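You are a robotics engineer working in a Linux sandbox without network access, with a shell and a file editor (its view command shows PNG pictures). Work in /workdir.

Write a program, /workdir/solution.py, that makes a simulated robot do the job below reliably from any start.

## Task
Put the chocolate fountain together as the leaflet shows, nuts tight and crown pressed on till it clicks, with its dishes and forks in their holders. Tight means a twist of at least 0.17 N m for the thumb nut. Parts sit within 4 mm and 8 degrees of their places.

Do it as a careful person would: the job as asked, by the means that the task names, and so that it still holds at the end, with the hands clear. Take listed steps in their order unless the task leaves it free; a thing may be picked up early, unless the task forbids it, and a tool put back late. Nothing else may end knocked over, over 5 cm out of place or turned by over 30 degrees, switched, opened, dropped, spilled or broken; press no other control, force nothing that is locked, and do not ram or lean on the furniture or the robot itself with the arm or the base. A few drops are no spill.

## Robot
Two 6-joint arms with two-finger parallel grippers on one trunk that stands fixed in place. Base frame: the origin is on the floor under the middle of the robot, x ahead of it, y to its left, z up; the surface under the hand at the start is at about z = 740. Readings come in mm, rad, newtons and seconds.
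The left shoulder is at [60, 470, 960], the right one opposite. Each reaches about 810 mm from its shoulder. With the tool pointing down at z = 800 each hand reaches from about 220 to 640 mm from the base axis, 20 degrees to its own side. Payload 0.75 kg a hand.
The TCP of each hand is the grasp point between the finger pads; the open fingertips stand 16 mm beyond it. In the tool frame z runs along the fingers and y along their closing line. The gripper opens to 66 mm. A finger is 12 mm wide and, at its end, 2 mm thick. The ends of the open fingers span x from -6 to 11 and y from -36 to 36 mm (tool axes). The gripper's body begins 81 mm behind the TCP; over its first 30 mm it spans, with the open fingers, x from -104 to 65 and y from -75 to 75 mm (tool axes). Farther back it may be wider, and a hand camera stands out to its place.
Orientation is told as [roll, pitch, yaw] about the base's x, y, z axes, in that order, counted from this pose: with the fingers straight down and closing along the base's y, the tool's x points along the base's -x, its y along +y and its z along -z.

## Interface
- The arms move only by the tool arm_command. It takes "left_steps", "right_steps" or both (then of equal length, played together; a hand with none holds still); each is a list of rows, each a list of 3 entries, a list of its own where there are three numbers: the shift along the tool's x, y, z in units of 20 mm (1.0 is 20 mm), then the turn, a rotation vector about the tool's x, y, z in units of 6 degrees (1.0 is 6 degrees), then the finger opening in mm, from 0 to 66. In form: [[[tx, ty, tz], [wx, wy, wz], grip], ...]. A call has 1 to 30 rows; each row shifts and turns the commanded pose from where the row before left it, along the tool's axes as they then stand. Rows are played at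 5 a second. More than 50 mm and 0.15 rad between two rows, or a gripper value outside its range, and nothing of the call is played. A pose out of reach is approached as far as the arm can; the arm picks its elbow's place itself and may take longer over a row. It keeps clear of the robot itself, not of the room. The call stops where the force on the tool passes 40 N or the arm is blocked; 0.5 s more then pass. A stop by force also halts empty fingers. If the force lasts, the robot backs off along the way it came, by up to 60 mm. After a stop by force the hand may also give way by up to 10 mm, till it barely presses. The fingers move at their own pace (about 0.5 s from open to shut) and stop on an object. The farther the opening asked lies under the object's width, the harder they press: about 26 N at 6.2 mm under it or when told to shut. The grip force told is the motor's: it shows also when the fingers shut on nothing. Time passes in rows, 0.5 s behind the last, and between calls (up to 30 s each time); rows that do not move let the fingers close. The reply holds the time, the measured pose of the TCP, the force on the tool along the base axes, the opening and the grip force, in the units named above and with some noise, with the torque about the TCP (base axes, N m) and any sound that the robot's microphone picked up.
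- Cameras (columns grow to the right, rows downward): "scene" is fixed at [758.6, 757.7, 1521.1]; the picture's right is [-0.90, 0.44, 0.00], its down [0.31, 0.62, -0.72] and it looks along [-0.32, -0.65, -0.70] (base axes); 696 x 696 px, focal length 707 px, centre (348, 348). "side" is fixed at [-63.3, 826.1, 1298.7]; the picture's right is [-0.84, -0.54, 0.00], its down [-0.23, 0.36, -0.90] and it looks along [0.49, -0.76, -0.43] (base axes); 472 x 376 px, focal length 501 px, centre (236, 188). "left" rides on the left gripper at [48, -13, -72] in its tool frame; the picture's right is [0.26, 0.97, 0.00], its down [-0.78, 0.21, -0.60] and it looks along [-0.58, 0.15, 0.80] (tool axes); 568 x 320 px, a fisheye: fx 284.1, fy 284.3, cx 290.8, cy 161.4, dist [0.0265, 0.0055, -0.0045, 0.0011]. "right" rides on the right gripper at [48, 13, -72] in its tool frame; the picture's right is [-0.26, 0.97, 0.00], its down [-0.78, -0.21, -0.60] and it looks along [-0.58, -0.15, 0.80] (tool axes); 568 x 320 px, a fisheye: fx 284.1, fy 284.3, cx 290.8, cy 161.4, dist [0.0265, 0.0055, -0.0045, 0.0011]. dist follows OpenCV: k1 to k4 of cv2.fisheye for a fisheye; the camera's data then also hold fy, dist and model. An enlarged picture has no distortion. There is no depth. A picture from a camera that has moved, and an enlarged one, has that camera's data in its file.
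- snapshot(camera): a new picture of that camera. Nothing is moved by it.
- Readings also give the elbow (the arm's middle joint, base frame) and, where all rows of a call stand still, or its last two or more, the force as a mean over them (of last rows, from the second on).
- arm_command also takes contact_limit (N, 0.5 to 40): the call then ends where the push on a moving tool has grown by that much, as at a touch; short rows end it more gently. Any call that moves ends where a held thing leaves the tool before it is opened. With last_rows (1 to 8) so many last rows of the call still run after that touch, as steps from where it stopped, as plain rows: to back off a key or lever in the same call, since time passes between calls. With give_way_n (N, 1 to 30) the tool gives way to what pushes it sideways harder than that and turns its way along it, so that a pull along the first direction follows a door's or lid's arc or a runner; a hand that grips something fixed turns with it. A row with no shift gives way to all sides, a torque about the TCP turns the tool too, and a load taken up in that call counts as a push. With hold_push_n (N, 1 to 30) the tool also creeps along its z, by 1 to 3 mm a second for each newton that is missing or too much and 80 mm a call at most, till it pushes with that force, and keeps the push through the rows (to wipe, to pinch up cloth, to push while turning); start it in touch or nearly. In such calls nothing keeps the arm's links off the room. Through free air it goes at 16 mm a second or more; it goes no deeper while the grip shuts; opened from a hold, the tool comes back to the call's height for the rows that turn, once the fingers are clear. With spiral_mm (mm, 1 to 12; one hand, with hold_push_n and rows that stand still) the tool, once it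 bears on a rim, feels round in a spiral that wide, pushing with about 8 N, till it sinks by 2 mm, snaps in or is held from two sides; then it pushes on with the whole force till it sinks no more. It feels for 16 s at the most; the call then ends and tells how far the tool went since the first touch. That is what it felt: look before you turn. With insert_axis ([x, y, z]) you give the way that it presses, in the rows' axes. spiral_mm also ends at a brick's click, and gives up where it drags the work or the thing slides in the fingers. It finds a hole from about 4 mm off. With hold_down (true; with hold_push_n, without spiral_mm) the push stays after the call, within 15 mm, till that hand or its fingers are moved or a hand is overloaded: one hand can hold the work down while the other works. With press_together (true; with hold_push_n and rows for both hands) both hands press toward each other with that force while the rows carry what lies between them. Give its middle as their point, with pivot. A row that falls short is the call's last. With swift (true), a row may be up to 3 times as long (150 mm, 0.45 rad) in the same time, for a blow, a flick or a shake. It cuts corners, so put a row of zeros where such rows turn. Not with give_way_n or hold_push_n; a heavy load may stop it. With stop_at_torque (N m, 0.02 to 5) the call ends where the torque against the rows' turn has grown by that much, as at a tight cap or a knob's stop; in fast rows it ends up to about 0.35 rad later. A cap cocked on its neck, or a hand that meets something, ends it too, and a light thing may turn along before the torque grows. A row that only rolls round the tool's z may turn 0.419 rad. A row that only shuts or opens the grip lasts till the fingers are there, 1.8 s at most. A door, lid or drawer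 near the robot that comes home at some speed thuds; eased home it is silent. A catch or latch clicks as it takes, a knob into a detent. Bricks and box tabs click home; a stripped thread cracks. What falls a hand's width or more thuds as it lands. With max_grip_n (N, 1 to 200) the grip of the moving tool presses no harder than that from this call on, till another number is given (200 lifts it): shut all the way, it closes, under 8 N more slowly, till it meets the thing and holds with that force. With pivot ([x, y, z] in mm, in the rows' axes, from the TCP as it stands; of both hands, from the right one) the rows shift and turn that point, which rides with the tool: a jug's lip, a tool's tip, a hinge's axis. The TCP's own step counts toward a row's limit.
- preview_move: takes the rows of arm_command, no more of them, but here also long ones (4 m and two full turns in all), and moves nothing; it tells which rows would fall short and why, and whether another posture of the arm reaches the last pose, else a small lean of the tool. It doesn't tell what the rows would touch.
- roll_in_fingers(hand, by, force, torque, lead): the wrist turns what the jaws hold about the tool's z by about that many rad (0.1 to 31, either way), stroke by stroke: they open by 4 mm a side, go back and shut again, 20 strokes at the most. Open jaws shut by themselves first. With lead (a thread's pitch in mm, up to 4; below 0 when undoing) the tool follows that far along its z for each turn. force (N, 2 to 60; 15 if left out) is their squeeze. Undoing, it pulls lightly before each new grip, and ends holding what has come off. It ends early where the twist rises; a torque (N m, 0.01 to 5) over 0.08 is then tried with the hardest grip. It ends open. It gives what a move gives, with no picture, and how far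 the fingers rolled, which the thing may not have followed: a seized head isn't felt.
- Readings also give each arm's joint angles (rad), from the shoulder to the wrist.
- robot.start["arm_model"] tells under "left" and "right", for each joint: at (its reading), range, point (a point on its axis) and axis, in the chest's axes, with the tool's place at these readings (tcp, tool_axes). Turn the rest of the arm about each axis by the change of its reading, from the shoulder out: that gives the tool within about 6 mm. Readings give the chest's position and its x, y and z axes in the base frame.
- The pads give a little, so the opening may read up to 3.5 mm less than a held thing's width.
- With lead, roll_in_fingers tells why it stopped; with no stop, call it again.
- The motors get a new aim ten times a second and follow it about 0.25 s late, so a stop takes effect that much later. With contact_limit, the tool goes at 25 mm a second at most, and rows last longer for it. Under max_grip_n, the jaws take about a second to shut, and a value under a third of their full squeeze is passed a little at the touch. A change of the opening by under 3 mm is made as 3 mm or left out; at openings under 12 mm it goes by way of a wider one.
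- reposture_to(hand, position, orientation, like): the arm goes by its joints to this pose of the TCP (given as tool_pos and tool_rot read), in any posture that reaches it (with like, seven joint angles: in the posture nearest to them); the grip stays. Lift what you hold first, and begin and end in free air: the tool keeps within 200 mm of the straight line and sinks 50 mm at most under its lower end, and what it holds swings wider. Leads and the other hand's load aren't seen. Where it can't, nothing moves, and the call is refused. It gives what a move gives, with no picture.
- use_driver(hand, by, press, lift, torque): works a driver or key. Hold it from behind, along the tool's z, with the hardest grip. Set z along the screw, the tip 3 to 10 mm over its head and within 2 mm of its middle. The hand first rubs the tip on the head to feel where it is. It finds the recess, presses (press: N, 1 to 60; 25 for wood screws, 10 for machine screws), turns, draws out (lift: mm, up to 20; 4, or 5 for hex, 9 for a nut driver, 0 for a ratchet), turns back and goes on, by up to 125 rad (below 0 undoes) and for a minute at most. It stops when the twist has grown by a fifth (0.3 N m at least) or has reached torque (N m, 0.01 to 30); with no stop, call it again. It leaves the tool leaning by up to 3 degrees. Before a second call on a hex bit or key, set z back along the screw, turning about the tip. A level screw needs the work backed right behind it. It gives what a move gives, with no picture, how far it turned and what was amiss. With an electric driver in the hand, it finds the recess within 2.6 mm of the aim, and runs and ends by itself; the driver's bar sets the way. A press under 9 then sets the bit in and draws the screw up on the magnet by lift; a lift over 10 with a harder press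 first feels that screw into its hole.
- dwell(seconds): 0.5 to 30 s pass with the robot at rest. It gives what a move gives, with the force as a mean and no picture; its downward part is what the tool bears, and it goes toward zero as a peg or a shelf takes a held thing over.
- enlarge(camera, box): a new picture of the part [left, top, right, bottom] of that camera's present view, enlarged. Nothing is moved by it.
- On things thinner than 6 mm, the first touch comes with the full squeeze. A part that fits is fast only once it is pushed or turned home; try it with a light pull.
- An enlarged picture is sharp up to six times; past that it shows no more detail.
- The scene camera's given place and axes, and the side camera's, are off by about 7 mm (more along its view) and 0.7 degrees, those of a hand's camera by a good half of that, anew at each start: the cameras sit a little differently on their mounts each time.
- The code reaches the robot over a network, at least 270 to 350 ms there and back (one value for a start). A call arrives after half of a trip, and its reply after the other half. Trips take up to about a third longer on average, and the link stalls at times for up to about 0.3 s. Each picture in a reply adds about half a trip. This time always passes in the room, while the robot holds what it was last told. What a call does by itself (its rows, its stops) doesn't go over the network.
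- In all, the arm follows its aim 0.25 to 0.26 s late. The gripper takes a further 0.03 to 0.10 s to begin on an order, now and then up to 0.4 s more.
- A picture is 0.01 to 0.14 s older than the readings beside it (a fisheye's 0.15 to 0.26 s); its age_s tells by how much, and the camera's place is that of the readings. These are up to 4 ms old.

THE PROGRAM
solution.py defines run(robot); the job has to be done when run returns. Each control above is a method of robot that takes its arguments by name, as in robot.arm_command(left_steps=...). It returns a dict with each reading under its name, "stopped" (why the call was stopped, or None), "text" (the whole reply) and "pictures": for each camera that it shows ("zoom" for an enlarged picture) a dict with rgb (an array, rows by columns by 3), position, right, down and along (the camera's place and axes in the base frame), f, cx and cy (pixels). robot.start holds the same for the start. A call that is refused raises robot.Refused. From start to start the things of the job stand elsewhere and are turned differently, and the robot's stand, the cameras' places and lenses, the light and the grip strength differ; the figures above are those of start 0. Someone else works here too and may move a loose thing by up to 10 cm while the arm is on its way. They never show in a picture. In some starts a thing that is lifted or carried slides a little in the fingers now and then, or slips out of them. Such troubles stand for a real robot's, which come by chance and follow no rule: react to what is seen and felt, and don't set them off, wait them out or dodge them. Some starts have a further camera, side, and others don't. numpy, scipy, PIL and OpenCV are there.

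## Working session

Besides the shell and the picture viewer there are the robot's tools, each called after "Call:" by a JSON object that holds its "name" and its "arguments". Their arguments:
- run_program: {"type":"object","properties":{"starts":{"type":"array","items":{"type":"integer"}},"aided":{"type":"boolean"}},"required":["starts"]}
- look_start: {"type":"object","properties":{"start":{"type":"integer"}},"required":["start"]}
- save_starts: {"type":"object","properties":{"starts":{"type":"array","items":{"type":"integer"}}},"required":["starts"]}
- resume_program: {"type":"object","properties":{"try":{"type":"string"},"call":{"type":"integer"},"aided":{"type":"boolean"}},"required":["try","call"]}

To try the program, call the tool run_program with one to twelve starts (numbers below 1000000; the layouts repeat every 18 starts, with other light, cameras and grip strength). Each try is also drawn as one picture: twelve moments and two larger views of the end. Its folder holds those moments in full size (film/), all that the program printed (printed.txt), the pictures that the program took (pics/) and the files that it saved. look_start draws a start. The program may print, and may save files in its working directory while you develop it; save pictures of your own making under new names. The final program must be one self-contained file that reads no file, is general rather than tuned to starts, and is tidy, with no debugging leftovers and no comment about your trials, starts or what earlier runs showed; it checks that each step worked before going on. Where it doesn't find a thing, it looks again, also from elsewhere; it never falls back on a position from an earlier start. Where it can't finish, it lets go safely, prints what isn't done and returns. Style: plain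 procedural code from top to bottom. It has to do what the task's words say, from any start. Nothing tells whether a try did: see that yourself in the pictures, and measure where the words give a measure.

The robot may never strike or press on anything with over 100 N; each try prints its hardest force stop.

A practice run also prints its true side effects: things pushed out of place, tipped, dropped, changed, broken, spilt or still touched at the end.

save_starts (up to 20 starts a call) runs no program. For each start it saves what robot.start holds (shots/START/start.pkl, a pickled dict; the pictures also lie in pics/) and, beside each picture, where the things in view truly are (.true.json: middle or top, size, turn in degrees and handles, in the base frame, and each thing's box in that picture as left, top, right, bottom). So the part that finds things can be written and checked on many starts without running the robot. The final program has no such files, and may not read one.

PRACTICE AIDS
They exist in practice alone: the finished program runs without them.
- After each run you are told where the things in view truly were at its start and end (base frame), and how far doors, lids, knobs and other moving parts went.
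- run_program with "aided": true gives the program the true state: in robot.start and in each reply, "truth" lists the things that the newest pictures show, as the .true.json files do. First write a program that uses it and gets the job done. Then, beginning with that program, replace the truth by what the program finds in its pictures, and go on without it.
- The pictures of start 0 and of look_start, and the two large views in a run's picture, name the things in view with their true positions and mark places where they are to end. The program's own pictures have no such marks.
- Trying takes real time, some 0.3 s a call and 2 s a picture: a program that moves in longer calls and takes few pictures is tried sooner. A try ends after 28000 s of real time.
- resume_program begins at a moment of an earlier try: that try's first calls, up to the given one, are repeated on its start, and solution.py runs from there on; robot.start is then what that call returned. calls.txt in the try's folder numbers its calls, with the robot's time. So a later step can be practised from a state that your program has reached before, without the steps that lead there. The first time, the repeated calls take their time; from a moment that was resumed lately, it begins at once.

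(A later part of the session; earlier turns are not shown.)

```bash
cd /workdir && wc -l src/*.py dev/*.py && cat build.py
```

```text
   85 src/10_math.py
  151 src/20_shapes.py
  283 src/30_vision.py
  113 src/40_arms.py
  143 src/45_room.py
  135 src/50_moves.py
  205 src/60_seeing.py
  151 src/65_finding.py
   76 src/70_grasps.py
   53 src/80_handling.py
   98 src/85_seating.py
   62 dev/d1.py
   29 dev/d2.py
    6 dev/d3.py
   13 dev/d4.py
   13 dev/d5.py
   83 dev/lib.py
 1699 total
import glob,sys,base64,os
s=''.join(open(f).read() for f in sorted(glob.glob('src/*.py')))
if len(sys.argv)>1:
    s+='\n\n'+open('dev/lib.py').read()
    for a in sys.argv[1:]:
        if a.endswith('.pkl'): s+='\nSTATE=%r\n'%base64.b64encode(open(a,'rb').read())
        else: s+='\n\n'+open(f'dev/{a}.py').read()
open('solution.py','w').write(s)
compile(s,'solution.py','exec')
```

```bash
cd /workdir && cat src/10_math.py src/20_shapes.py
```

```text
import re

import numpy as np
import cv2
from scipy.spatial import ConvexHull
from scipy.spatial.transform import Rotation


# ---------------------------------------------------------------- frames

EX, EY, EZ = np.eye(3)
DOWN = np.diag([-1.0, 1.0, -1.0])
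RAD = np.pi / 180
norm = np.linalg.norm


def unit(v):
    return v / np.maximum(norm(v, axis=-1, keepdims=True), 1e-12)


def turn(w):
    return cv2.Rodrigues(np.array(w, float))[0]


def turn_of(R):
    return Rotation.from_matrix(R).as_rotvec()


def frame(p=(0, 0, 0), R=None):
    M = np.eye(4)
    M[:3, 3] = p
    if R is not None:
        M[:3, :3] = R
    return M


def inverse(M):
    return frame(-M[:3, :3].T @ M[:3, 3], M[:3, :3].T)


def carry(M, P):
    return np.asarray(P, float) @ M[:3, :3].T + M[:3, 3]


def shifted(M, d):
    return frame(M[:3, 3] + d, M[:3, :3])


def turned(M, w, about=None):
    """M turned by the rotation vector w about a point, its own origin by default."""
    c = M[:3, 3] if about is None else np.asarray(about, float)
    R = turn(w)
    return frame(c + R @ (M[:3, 3] - c), R @ M[:3, :3])


def upright(p, yaw=0.0):
    return frame(p, turn(EZ * yaw))


def yaw_of(M):
    return np.arctan2(M[1, 0], M[0, 0])


def lean_of(M):
    return np.arccos(np.clip(M[2, 2], -1, 1))


def wrap(a, period=2 * np.pi):
    return (a + period / 2) % period - period / 2


def swing(a, b):
    """The smallest rotation vector that takes direction a to direction b."""
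    c = np.cross(a, b)
    return unit(c) * np.arctan2(norm(c), np.dot(a, b))


def blend(A, B, t):
    w = turn_of(B[:3, :3] @ A[:3, :3].T)
    return frame(A[:3, 3] + t * (B[:3, 3] - A[:3, 3]), turn(t * w) @ A[:3, :3])


def tool_axes(heading, tilt):
    """Fingers tilted up from straight down toward a heading, closing along a level line."""
    return turn(EZ * heading) @ turn(-EY * tilt) @ DOWN


# ---------------------------------------------------------------- shapes (mm, z up from the foot)

def make_shape(middle, size, rings=(), sides=(), lines=(), cones=(), hulls=(), bulk=()):
    """A shape within size of its middle: edges to look for (rings, outlines of cones, lines), surfaces that hide things
    (cones, convex hulls) and the room it takes up (blocks)."""
    return {"middle": np.array(middle, float), "size": size, "rings": np.array(rings, float).reshape(-1, 4),
            "sides": np.array(sides, float).reshape(-1, 6), "lines": np.array(lines, float).reshape(-1, 2, 3),
            "cones": np.array(cones, float).reshape(-1, 6), "hulls": list(hulls), "bulk": np.array(bulk, float).reshape(-1, 9)}


def block(r, z0, z1, x=0, y=0, half=(0, 0), hollow=-1e4):
    """An upright block: all within r of a rectangle, but for a hollow round its middle. The last number is its yaw."""
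    return (x, y, *half, r, hollow, z0, z1, 0)


def lathe(profile, x=0, y=0):
    return [(x, y, *a, *b) for a, b in zip(profile, profile[1:])]


def rings_at(points, x=0, y=0):
    return [(x, y, r, z) for r, z in points]


def outline(corners, z):
    return [((*corners[i - 1], z), (*corners[i], z)) for i in range(len(corners))]


def hull(points):
    return np.unique(np.round(ConvexHull(np.array(points, float)).equations, 6), axis=0)


def prism(corners, z0, z1):
    return hull([(*p, z) for p in corners for z in (z0, z1)])


def oblong(x0, x1, y0, y1):
    return [(x0, y0), (x1, y0), (x1, y1), (x0, y1)]


def turned_part(profile, rings, sides, bulk):
    r, h = np.max(profile, axis=0)
    return make_shape((0, 0, h / 2), np.hypot(r, h / 2), rings_at([profile[i] for i in rings]),
                      [lathe(profile)[i] for i in sides], cones=lathe(profile), bulk=bulk)


STUDS = [(0, 56), (0, -56)]
RINGS = [(0, 152), (0, -152)]
SOCKETS = [(64, 124), (-64, 124), (64, -124), (-64, -124)]
RACK_HOLES = [(0, 0), (0, 60), (0, 120), (0, 180)]
AUGER_HOLE = (0, -60)
TRAY_TOP, SOCKET_TOP, MOTOR_TOP, STUD_TOP, FLANGE_TOP, TOWER_TOP = 12, 52, 70, 92, 78, 243
MAT_THICKNESS = 12


def base_shape():
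    tray = [(sx * 58.2 + 29.3 * np.cos(a), sy * 160.5 + 29.3 * np.sin(a))
            for k, (sx, sy) in enumerate(((1, 1), (-1, 1), (-1, -1), (1, -1)))
            for a in (k + np.linspace(0, 1, 5)) * np.pi / 2]
    rings, sides = rings_at([(79.9, TRAY_TOP), (74.35, 68.45), (8.9, 74.9)]), []
    cones = lathe([(79.9, TRAY_TOP), (79.9, 52), (74.35, 68.45), (72, MOTOR_TOP), (8.9, MOTOR_TOP), (8.9, 74.9), (0, 74.9)])
    for x, y in STUDS:
        sides += lathe([(2.95, MOTOR_TOP + 2), (2.95, STUD_TOP - 2)], x, y)
        cones += lathe([(2.9, MOTOR_TOP), (2.9, STUD_TOP)], x, y)
    for x, y in RINGS:
        wall = [(26.6, TRAY_TOP), (27.7, 19.8), (28.9, 19.2), (29.4, TRAY_TOP)]
        rings += rings_at(wall, x, y)
        cones += lathe(wall, x, y)
    for x, y in SOCKETS:
        post = [(10.75, TRAY_TOP), (10.75, SOCKET_TOP), (6, SOCKET_TOP), (0, SOCKET_TOP)]
        rings += rings_at(post[:3], x, y)
        sides += lathe(post, x, y)[:1]
        cones += lathe(post, x, y)
    bulk = [block(30, 0, TRAY_TOP, half=(58, 160)), block(80, 0, MOTOR_TOP)] + [block(11, 0, SOCKET_TOP, *p) for p in SOCKETS]
    bulk += [block(29.5, 0, 20, *p) for p in RINGS] + [block(3, 0, STUD_TOP, *p) for p in STUDS]
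    return make_shape((0, 0, 30), 205, rings, sides, outline(tray, 11.3), cones, [prism(np.array(tray) * 0.995, 0, 11)], bulk)


def rack_shape():
    bar, stand = oblong(-14.05, 14.05, -25.1, 205.1), oblong(-20.05, 20.05, -80.05, -39.95)
    return make_shape((0, 60, 35), 155, [(x, y, 4.85, 35) for x, y in RACK_HOLES] + [(*AUGER_HOLE, 10.5, 40)],
                      lines=outline(bar, 35) + outline(stand, 40), hulls=[prism(bar, 0, 35), prism(stand, 0, 40)],
                      bulk=[block(0, 0, 35, 0, 90, (14, 115)), block(0, 0, 40, *AUGER_HOLE, (20, 20))])


def bowl_shape():
    shape = turned_part([(0, 3), (9.55, 3), (80, 3), (92.35, 22), (92.35, 36), (95, 36), (95, 22), (83, 0)], [1, 2, 4, 5], [],
                        [block(95, 0, 36, hollow=91), block(92, 0, 14, hollow=82), block(83, 0, 3)])
    shape["rings"] = np.vstack([shape["rings"], [(x, y, 3.55, 3) for x, y in STUDS]])
    return shape


def tower_shape():
    shape = turned_part([(22, 5), (22, 64.9), (19, 64.9), (19, 100.9), (16, 100.9), (16, 136.9), (13.45, 136.9),
                         (13.45, 170), (11, 170)], [1, 3, 5, 7, 8], [0, 2, 4, 6],
                        [block(22, 0, 5, half=(0, 48)), block(22, 0, 65), block(19, 0, 101), block(16, 0, 137), block(13.5, 0, 170)])
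    flange = [(-12, 70), (12, 70), (26, 20), (26, -20), (12, -70), (-12, -70), (-26, -20), (-26, 20)]
    shape["rings"] = np.vstack([shape["rings"], [(x, y, 3.5, 5) for x, y in STUDS]])
    return dict(shape, size=112, lines=np.array(outline(flange, 5), float), hulls=[prism(flange, 0, 5)])


def tier_shape(skirt, bore):
    return turned_part([(skirt - 0.1, 0), (skirt - 4.05, 9), ((skirt + bore) / 2, 17), (bore + 3.05, 22), (bore + 3.05, 34),
                        (bore, 34)], [0, 3, 4, 5] + [1] * (skirt > 60), [3],
                       [block(skirt, 0, 9), block((skirt + bore) / 2, 0, 17), block(bore + 3, 0, 34)])


def slab(z, x0, x1, y0, y1):
    return [(x, y, z) for x, y in oblong(x0, x1, y0, y1)]


def finger_pieces(opening):
    """Corners of the convex pieces of both fingers, in the tool's frame."""
    root = slab(-36, -22.5, 17.7, 5.5, 26)
    pieces = (slab(TIP[2], -1.2, 8, 0, 2) + root, root + slab(-47, -27, 26, 5.5, 30) + slab(-57, -27, 26, 5.5, 31) + slab(-81, -20, 17, 5.5, 31))
    return [(np.array(p) + EY * opening / 2) * [1, side, 1] for side in (-1, 1) for p in pieces]


def body_pieces(hand):
    """Corners of the gripper's rail, counterweight, camera and neck."""
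    y = -13 if hand == "left" else 13
    return [np.array(p, float) for p in (
        slab(-81, -24, 22, -75, 75) + slab(-111, -24, 22, -75, 75) + slab(-111, -36, 36, -20, 20),
        [(x, side * 24, z) for x, z in ((-103, -95), (-62, -113), (-117, -123), (-74, -143)) for side in (-1, 1)],
        slab(-70, 44, 54, y - 8, y + 8) + slab(-82, 40, 66, y - 13, y + 13) + slab(-94, 48, 62, y - 10, y + 10),
        slab(-111, -45, 22, -27, 27) + slab(-215, -45, 22, -27, 27))]


def fingers_shape(opening):
    outlines = [((-1.16, -0.1, 15.7), (-20.1, 5.1, -30)), ((8.04, -0.1, 15.7), (-1.16, -0.1, 15.7)), ((8.04, 2, 15.7), (16.46, 23.06, -30))]
    return make_shape(TIP, 130, lines=[(np.array(line) + EY * opening / 2) * [1, side, 1] for side in (-1, 1) for line in outlines])


TIP = np.array([3.4, 0, 15.7])
SHAPES = {
    "base": base_shape(),
    "rack": rack_shape(),
    "bowl": bowl_shape(),
    "tower": tower_shape(),
    "nut": turned_part([(3.25, 0), (12.2, 0), (12.2, 14), (3.25, 14)], [0, 1, 2, 3], [1], [block(12.3, 0, 14)]),
    "auger": turned_part([(4.45, 0), (4.45, 148), (6.5, 150), (6.5, 185.5), (0, 185.5)], [3], [0, 2],
                         [block(9, 0, 150), block(6.5, 0, 186)]),
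    "large tier": tier_shape(64, 19.5),
    "medium tier": tier_shape(52, 16.5),
    "small tier": tier_shape(40, 14),
    "crown": turned_part([(17.5, 0), (17.5, 35), (21.45, 40), (21.45, 46), (0, 46)], [0, 2, 3], [0, 2], [block(21.5, 0, 46)]),
    "dish": turned_part([(25.4, 1.35), (25.5, 36), (22.85, 36), (0, 36)], [0, 1, 2], [0], [block(25.5, 0, 36)]),
    "fork": turned_part([(1.75, 0), (1.75, 100), (5.85, 104), (5.85, 157), (0, 157)], [3], [0, 2],
                        [block(2, 0, 100), block(6, 100, 158)]),
}
```

```bash
cd /workdir && cat src/30_vision.py src/40_arms.py
```

```text
# ---------------------------------------------------------------- pictures

def make_view(picture):
    """A picture with its camera's pose and lens, and a smoothed copy for finding edges."""
    axes = np.array([picture["right"], picture["down"], picture["along"]], float).T
    u, _, vt = np.linalg.svd(axes)
    rgb = np.ascontiguousarray(picture["rgb"], np.uint8)
    soft = cv2.GaussianBlur(rgb.astype(np.float32), (0, 0), 0.9)
    return {"rgb": rgb, "soft": 16 * np.sqrt(soft + 12), "pose": frame(picture["position"], u @ vt),
            "f": np.array([picture["f"], picture.get("fy", picture["f"])]),
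            "c": np.array([picture["cx"], picture["cy"]]) - 0.5,
            "dist": picture.get("dist") if picture.get("model") == "fisheye" else None, "screens": [], "doubt": 0.12}


def project(view, P):
    Q = (np.asarray(P, float) - view["pose"][:3, 3]) @ view["pose"][:3, :3]
    if view["dist"] is None:
        return Q[..., :2] / np.maximum(Q[..., 2:], 1.0) * view["f"] + view["c"]
    r = np.maximum(norm(Q[..., :2], axis=-1, keepdims=True), 1e-9)
    a = np.arctan2(r, Q[..., 2:])
    bent = a * np.polyval(np.append(view["dist"][::-1], 1), a * a)
    return Q[..., :2] / r * bent * view["f"] + view["c"]


def sight(view, uv):
    """Directions of the lines of sight through pixels."""
    d = (np.asarray(uv, float) - view["c"]) / view["f"]
    if view["dist"] is not None:
        bent = np.maximum(norm(d, axis=-1, keepdims=True), 1e-9)
        a = bent
        for _ in range(5):
            a = bent / np.polyval(np.append(view["dist"][::-1], 1), a * a)
        d = np.concatenate([d / bent * np.sin(a), np.cos(a)], -1)
    else:
        d = unit(np.concatenate([d, np.ones_like(d[..., :1])], -1))
    return d @ view["pose"][:3, :3].T


def at_height(view, uv, z):
    d, eye = sight(view, uv), view["pose"][:3, 3]
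    return eye + d * (z - eye[2]) / np.minimum(d[..., 2:], -1e-3)


def in_picture(view, uv, margin=3):
    h, w = view["rgb"].shape[:2]
    return (uv[..., 0] > margin) & (uv[..., 0] < w - 1 - margin) & (uv[..., 1] > margin) & (uv[..., 1] < h - 1 - margin)


def pixels(image, uv):
    flat = np.asarray(uv, np.float32).reshape(len(uv), -1, 2)
    got = cv2.remap(image, flat[..., 0], flat[..., 1], cv2.INTER_LINEAR, borderMode=cv2.BORDER_REPLICATE)
    return got.reshape(uv.shape[:-1] + image.shape[2:])


def px_per_mm(view, p):
    return view["f"][0] / norm(np.asarray(p) - view["pose"][:3, 3])


# ---------------------------------------------------------------- what hides what

def hidden_by(shape, P, eye, skin=0.8):
    """Which points a shape hides from an eye, all in the shape's own frame."""
    reach = norm(eye - P, axis=1)
    D = (eye - P) / reach[:, None]
    hidden = np.zeros(len(P), bool)
    cones = shape["cones"]
    if len(cones):
        x, y, r0, z0, r1, z1 = (c[None] for c in cones.T)
        px, py, pz = P[:, :1] - x, P[:, 1:2] - y, P[:, 2:]
        dx, dy, dz = D[:, :1], D[:, 1:2], D[:, 2:]
        flat = np.abs(z1 - z0) < 1e-6
        t = (z0 - pz) / np.where(np.abs(dz) < 1e-9, 1e-9, dz)
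        r = np.hypot(px + t * dx, py + t * dy)
        hit = flat & (t > skin) & (t < reach[:, None]) & (r > np.minimum(r0, r1) - 1e-6) & (r < np.maximum(r0, r1))
        k = (r1 - r0) / np.where(flat, 1, z1 - z0)
        here = r0 + k * (pz - z0) - 0.05
        a = dx * dx + dy * dy - (k * dz) ** 2
        a = np.where(np.abs(a) < 1e-9, 1e-9, a)
        b = px * dx + py * dy - here * k * dz
        square = b * b - a * (px * px + py * py - here * here)
        root = np.sqrt(np.maximum(square, 0))
        for t in ((-b - root) / a, (-b + root) / a):
            z = pz + t * dz
            hit |= ~flat & (square > 0) & (t > skin) & (t < reach[:, None]) & ((z - z0) * (z - z1) < 0)
        hidden |= hit.any(1)
    for planes in shape["hulls"]:
        out, rate = P @ planes[:, :3].T + planes[:, 3] + 0.05, D @ planes[:, :3].T
        t = -out / np.where(np.abs(rate) < 1e-9, 1e-9, rate)
        enter = np.where(rate < 0, t, -1e9).max(1)
        leave = np.where(rate >= 0, t, 1e9).min(1)
        hidden |= (enter < leave) & (leave > skin) & (enter < reach)
    return hidden


def hidden_in(view, P, screens):
    hidden = np.zeros(len(P), bool)
    eye = view["pose"][:3, 3]
    rays = unit(P - eye)
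    for shape, pose in screens:
        near = ~hidden & (norm(np.cross(rays, carry(pose, shape["middle"]) - eye), axis=1) < shape["size"])
        if near.any():
            back = inverse(pose)
            hidden[near] = hidden_by(shape, carry(back, P[near]), carry(back, eye))
    return hidden


def edge_points(shape, eye, step):
    """Points along a shape's edges and outlines as seen from an eye, their directions and their edge's number."""
    P, D, which = [], [], []

    def add(points, directions):
        which.append(np.full(len(points), len(P)))
        P.append(points)
        D.append(np.broadcast_to(directions, points.shape))

    def add_line(a, b):
        n = int(np.clip(norm(b - a) / step, 1, 30))
        add(a + (np.arange(n)[:, None] + 0.5) / n * (b - a), unit(b - a))

    for x, y, r, z in shape["rings"]:
        a = np.linspace(0, 2 * np.pi, int(np.clip(2 * np.pi * r / step, 12, 90)), endpoint=False)
        c, s = np.cos(a), np.sin(a)
        add(np.stack([x + r * c, y + r * s, z + 0 * c], 1), np.stack([-s, c, 0 * c], 1))
    for x, y, r0, z0, r1, z1 in shape["sides"]:
        cos = (r0 + (r1 - r0) / (z1 - z0) * (eye[2] - z0)) / max(np.hypot(eye[0] - x, eye[1] - y), 1e-6)
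        for sign in (-1, 1) if abs(cos) < 0.9 else ():
            a = np.arctan2(eye[1] - y, eye[0] - x) + sign * np.arccos(cos)
            out = np.array([np.cos(a), np.sin(a), 0])
            add_line(np.array([x, y, z0]) + r0 * out, np.array([x, y, z1]) + r1 * out)
    for a, b in shape["lines"]:
        add_line(a, b)
    return np.concatenate(P), np.concatenate(D), np.concatenate(which)


def seen_edges(view, shape, pose, screens=(), spacing=7):
    """The edge points of a shape at a pose that a view should show: own-frame points, pixels and pixel normals."""
    eye = carry(inverse(pose), view["pose"][:3, 3])
    P, D, which = edge_points(shape, eye, spacing / px_per_mm(view, carry(pose, shape["middle"])))
    W = carry(pose, P)
    uv = project(view, W)
    keep = in_picture(view, uv) & ((W - view["pose"][:3, 3]) @ view["pose"][:3, 2] > 10)
    keep[keep] = ~hidden_by(shape, P[keep], eye)
    keep[keep] = ~hidden_in(view, W[keep], list(screens) + view["screens"])
    cells = np.round(uv[keep] / (0.7 * spacing)) @ [1e3, 1e6] + which[keep]
    keep[keep] = np.isin(np.arange(len(cells)), np.unique(cells, return_index=True)[1])
    along = unit(project(view, W[keep] + 0.2 * D[keep] @ pose[:3, :3].T) - uv[keep])
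    return P[keep], uv[keep], along[:, ::-1] * [1, -1], which[keep]


# ---------------------------------------------------------------- fitting a shape to edges

def edge_strength(view, uv, normal, reach, width=2):
    """Strength of the colour change across each point's normal, at whole pixels from -reach to reach."""
    across = np.arange(-reach - 1, reach + 2)[None, :, None, None] * normal[:, None, None]
    along = np.linspace(-width, width, 3)[None, None, :, None] * (normal[:, ::-1] * [1, -1])[:, None, None]
    colours = pixels(view["soft"], uv[:, None, None] + across + along).mean(2)
    return norm(colours[:, 2:] - colours[:, :-2], axis=2) / 2


def nearest_edges(view, uv, normal, reach):
    """For each point the offset of the likeliest edge along its normal, and how distinct that edge is (0 to 1)."""
    g = edge_strength(view, uv, normal, reach + 1)
    left, mid, right = g[:, :-2], g[:, 1:-1], g[:, 2:]
    offsets = np.arange(-reach, reach + 1)
    distinct = mid ** 2 / (mid ** 2 + 2.5 ** 2) * (mid >= left) * (mid > right)
    best = (distinct * mid ** 0.5 * np.exp(-1.5 * (offsets / reach) ** 2)).argmax(1)
    i = np.arange(len(uv))
    curve = np.minimum(left[i, best] - 2 * mid[i, best] + right[i, best], -1e-6)
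    return offsets[best] + np.clip(0.5 * (left[i, best] - right[i, best]) / curve, -0.5, 0.5), distinct[i, best]


def nudged(pose, x, about):
    """The pose after a shift x[:3] and a turn x[3:] about a point."""
    return shifted(turned(pose, x[3:], about), x[:3])


def pixel_rates(view, W, about):
    """How the pixels of points move with a shift and a turn about a point: n x 2 x 6."""
    uv = project(view, W)
    J = np.stack([(project(view, W + 0.05 * e) - uv) / 0.05 for e in np.eye(3)], 2)
    return np.concatenate([J, np.cross((W - about)[:, None], J)], 2)


def edge_maps(view, tolerance):
    """For eight directions, where the picture has an edge across that direction within some pixels."""
    level = int(np.clip(np.log2(max(tolerance, 1) / 1.5), 0, 2))
    if ("maps", level) not in view:
        image = view["soft"]
        for _ in range(max(level - 1, 0)):
            image = cv2.pyrDown(image)
        gx, gy = cv2.Sobel(image, -1, 1, 0) / 8, cv2.Sobel(image, -1, 0, 1) / 8
        g = [norm(gx * np.float32(np.cos(a)) + gy * np.float32(np.sin(a)), axis=2) for a in np.arange(8) * np.pi / 8]
        maps = []
        for k in range(8):
            own = np.maximum(g[k] - 1.5 * g[k - 4], 0) ** 2
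            own = cv2.GaussianBlur(own / (own + 2.5 ** 2), (0, 0), 1.0)
            maps.append(cv2.GaussianBlur(cv2.dilate(own, np.ones((3, 3))), (0, 0), 1.0 + 0.8 * (level > 0)))
        view["maps", level] = np.stack(maps)
    return view["maps", level], 2 ** max(level - 1, 0)


def vote(view, shape, pose, moves, about, grain, screens=(), most=260):
    """How well the shape's edges meet the picture's after each of many small moves; grain (mm) is their spacing."""
    P, uv, normal, _ = seen_edges(view, shape, pose, screens)
    if len(P) < 8:
        return np.zeros(len(moves))
    some = slice(None, None, int(np.ceil(len(P) / most)))
    P, uv, normal = P[some], uv[some], normal[some]
    maps, shrink = edge_maps(view, grain * px_per_mm(view, carry(pose, shape["middle"])))
    J = pixel_rates(view, carry(pose, P), about).astype(np.float32)
    direction = np.round(np.arctan2(normal[:, 1], normal[:, 0]) * 8 / np.pi).astype(int) % 8
    col, row = (np.clip(((uv[:, k:k + 1] + J[:, k] @ moves.T.astype(np.float32)) / shrink + 0.5).astype(np.int32),
                        0, maps.shape[2 - k] - 1) for k in (0, 1))
    return maps[direction[:, None], row, col].sum(0) / (len(P) + 15)


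def move_grid(*axes):
    """All sums of multiples of some moves; each axis is (move as six numbers, extent, step)."""
    ticks = [np.arange(-int(np.ceil(extent / step)), int(np.ceil(extent / step)) + 1) * step for _, extent, step in axes]
    return np.stack(np.meshgrid(*ticks, indexing="ij"), -1).reshape(-1, len(axes)) @ np.array([a[0] for a in axes])


def as_shift(d):
    return np.append(d, np.zeros(3))


def as_turn(w):
    return np.append(np.zeros(3), w)


def best_moves(moves, scores, count, apart, lever):
    """The best-scoring moves that differ from each other; lever (mm) weighs turns against shifts."""
    scores, weights, found = scores.copy(), np.repeat([1.0, lever], 3), []
    while len(found) < count and scores.max() > 0:
        found.append(moves[scores.argmax()])
        scores[norm((moves - found[-1]) * weights, axis=1) < apart] = 0
    return found


def fit(parts, pose, views, spread, about=None, reaches=(3, 2, 1.2, 0.8, 0.6), screens=(), prior=None):
    """Fit a rigid group of shapes, given as (shape, pose within the group), to the edges in some views.

    spread is how far the pose may be from the prior (three shifts and three turns about a point, or their covariance).
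    Gives the pose, the share
    of edge points that were found, their number, and the remaining uncertainty as a covariance."""
    prior = pose if prior is None else prior
    anchor = parts[0][0]["middle"] if about is None else carry(inverse(pose), about)
    stiffness = np.linalg.inv(spread) if np.ndim(spread) == 2 else np.diag(1 / np.array(spread, float) ** 2)
    found, count, H = 0.0, 0, stiffness
    for reach in reaches:
        about = carry(pose, anchor)
        rows = []
        for view in views:
            own = []
            for k, (shape, within) in enumerate(parts):
                others = [(s, pose @ M) for i, (s, M) in enumerate(parts) if i != k]
                P, uv, normal, _ = seen_edges(view, shape, pose @ within, others + list(screens))
                if len(P):
                    W = carry(pose @ within, P)
                    scale = view["f"][0] / norm(W - view["pose"][:3, 3], axis=1)
                    span = max(2, int(round(reach * np.median(scale))))
                    offset, distinct = nearest_edges(view, uv, normal, span)
                    J = np.einsum("ni,nij->nj", normal, pixel_rates(view, W, about))
                    own.append(np.column_stack([J, offset, distinct, 0 * offset + max(0.6, span / 3), np.hypot(0.4, view["doubt"] * scale)]))
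            if own:
                own = np.vstack(own)
                own[:, 9] *= np.sqrt(1 + len(own) / 10)
                rows.append(own)
        if not rows:
            return {"pose": pose, "found": 0.0, "count": 0, "cov": np.linalg.inv(stiffness)}
        rows = np.vstack(rows)
        J, (offset, distinct, slack, noise) = rows[:, :6], rows[:, 6:].T
        home = np.append(carry(prior, anchor) - about, turn_of(prior[:3, :3] @ pose[:3, :3].T))
        x = np.zeros(6)
        for wide in (2.0, 1.0, 1.0):
            weight = distinct / (1 + ((offset - J @ x) / (wide * slack)) ** 2) ** 2 / noise ** 2
            H = J.T @ (J * weight[:, None]) + stiffness
            x = np.linalg.solve(H, J.T @ (weight * offset) + stiffness @ home)
        pose = nudged(pose, x, about)
        found, count = np.mean(distinct / (1 + ((offset - J @ x) / (1.5 * slack)) ** 4)), len(rows)
    return {"pose": pose, "found": found, "count": count, "cov": np.linalg.inv(H)}


# ---------------------------------------------------------------- the arms' geometry

HANDS = ("left", "right")
OTHER = {"left": "right", "right": "left"}
SIDE = {"left": 1, "right": -1}
SHOULDER = {hand: np.array([60.0, 470 * SIDE[hand], 960]) for hand in HANDS}
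UPPER_ARM, FOREARM, HAND_LENGTH, KINK = 305.9, 300.1, 199.45, 0.196
JOINT_RANGE = np.array([[-1.6, -1.7, 0.55, -2.85, 0.28, -2.85], [1.6, 1.15, 2.85, 2.85, 2.05, 2.85]])
ERROR_SPREAD = np.array([12, 12, 5, 0.005, 0.005, 0.02] + [0.005, 0.006, 0.006, 0.035, 0.035, 0.035]
                        + [0.0007, 0.001, 0.008, 0.008] + [0.4, 0.4, 0.4, 0.008, 0.008, 0.008])

arms = {}


def links(hand, q):
    """Points on the six joints' axes, those axes, and the tool's pose."""
    waist = turn(EZ * q[0])
    fore = waist @ turn(EY * (q[1] + q[2]))
    rolled = fore @ turn(EZ * q[3])
    R = rolled @ turn(EY * q[4]) @ turn(EZ * q[5])
    elbow = SHOULDER[hand] + waist @ turn(EY * (q[1] + KINK))[:, 2] * UPPER_ARM
    wrist = elbow + fore[:, 2] * FOREARM
    return (np.array([SHOULDER[hand], SHOULDER[hand], elbow, wrist, wrist, wrist]),
            np.array([EZ, waist[:, 1], waist[:, 1], fore[:, 2], rolled[:, 1], R[:, 2]]), frame(wrist + R[:, 2] * HAND_LENGTH, R))


def joint_rates(hand, q, about):
    """Shift of a point on the hand and the hand's turn per radian of each joint: 6 x 6."""
    points, axes, _ = links(hand, q)
    return np.vstack([np.cross(axes, about - points).T, axes.T])


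def wrist_angles(q, R):
    W = (turn(EZ * q[0]) @ turn(EY * (q[1] + q[2]))).T @ R
    return np.array([np.arctan2(W[1, 2], W[0, 2]), np.arccos(np.clip(W[2, 2], -1, 1)), np.arctan2(W[2, 1], -W[2, 0])])


def motor_angles(hand, M):
    """The joint angles for a tool pose as the motors read it; out of reach the arm is stretched toward it."""
    w = M[:3, 3] - M[:3, 2] * HAND_LENGTH - SHOULDER[hand]
    d, slope = norm(w), np.arctan2(np.hypot(w[0], w[1]), w[2])
    upper = slope - np.arccos(np.clip((UPPER_ARM ** 2 + d * d - FOREARM ** 2) / (2 * UPPER_ARM * d), -1, 1))
    fore = slope + np.arccos(np.clip((FOREARM ** 2 + d * d - UPPER_ARM ** 2) / (2 * FOREARM * d), -1, 1))
    q = np.array([np.arctan2(w[1], w[0]), upper - KINK, fore - upper + KINK])
    return np.append(q, wrist_angles(q, M[:3, :3]))


def within_range(q):
    return np.min(np.minimum(q - JOINT_RANGE[0], JOINT_RANGE[1] - q))


def gravity_torques(hand, q):
    """Roughly what the arm's weight puts on each joint, in N m."""
    points, axes, M = links(hand, q)
    loads = ((1, 8, (points[1] + points[2]) / 2), (2, 7, (points[2] + points[3]) / 2), (5, 10, carry(M, (-12, 0, -115))))
    return sum(-weight * np.cross(axes, p - points)[:, 2] * (np.arange(6) <= last) for last, weight, p in loads) / 1000


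def joint_errors(hand, q):
    """How the joints' offsets and their sag under weight add to what the motors read: 6 x 10."""
    return np.hstack([np.eye(6), np.diag(gravity_torques(hand, q))[:, 1:5]])


def stand_of(hand):
    arm = arms[hand]
    return nudged(arm["stand"], arm["errors"][:6], np.zeros(3))


def true_angles(hand, q):
    return q + joint_errors(hand, q) @ arms[hand]["errors"][6:16]


def true_pose(hand, q):
    """Where the tool truly is, in the fountain's frame, when the motors read q."""
    return stand_of(hand) @ links(hand, true_angles(hand, q))[2]


def angles_for(hand, M):
    """What the motors must read for the tool to be at a pose in the fountain's frame."""
    true = motor_angles(hand, inverse(stand_of(hand)) @ M)
    q = 2 * true - true_angles(hand, true)
    return q + true - true_angles(hand, q)


def tool_pose(hand):
    return true_pose(hand, arms[hand]["q"])


def mount_of(hand):
    arm = arms[hand]
    return nudged(arm["mount"], arm["errors"][16:], TIP)


def learn_errors(hand, q, camera, about, cov):
    """Take into the arm's errors that its camera was found at a pose, within cov of a shift and a turn about a point."""
    arm = arms[hand]
    stand, tool = stand_of(hand), true_pose(hand, q)
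    expected = tool @ mount_of(hand)
    move = camera @ inverse(expected)
    miss = np.append(carry(move, about) - about, turn_of(move[:3, :3]))

    def rigid(R, centre):
        return np.block([[R, np.cross(R.T, about - centre).T], [np.zeros((3, 3)), R]])

    joints = np.kron(np.eye(2), stand[:3, :3]) @ joint_rates(hand, true_angles(hand, q), carry(inverse(stand), about))
    H = np.hstack([rigid(np.eye(3), np.zeros(3)), joints @ joint_errors(hand, q), rigid(tool[:3, :3], carry(tool, TIP))])
    play = joints * [0.0005, 0.001, 0.001, 0.003, 0.003, 0.003]
    S = H @ arm["cov"] @ H.T + cov + play @ play.T
    gain = arm["cov"] @ H.T @ np.linalg.inv(S)
    arm["errors"] = arm["errors"] + gain @ miss
    arm["cov"] = arm["cov"] - gain @ S @ gain.T
```

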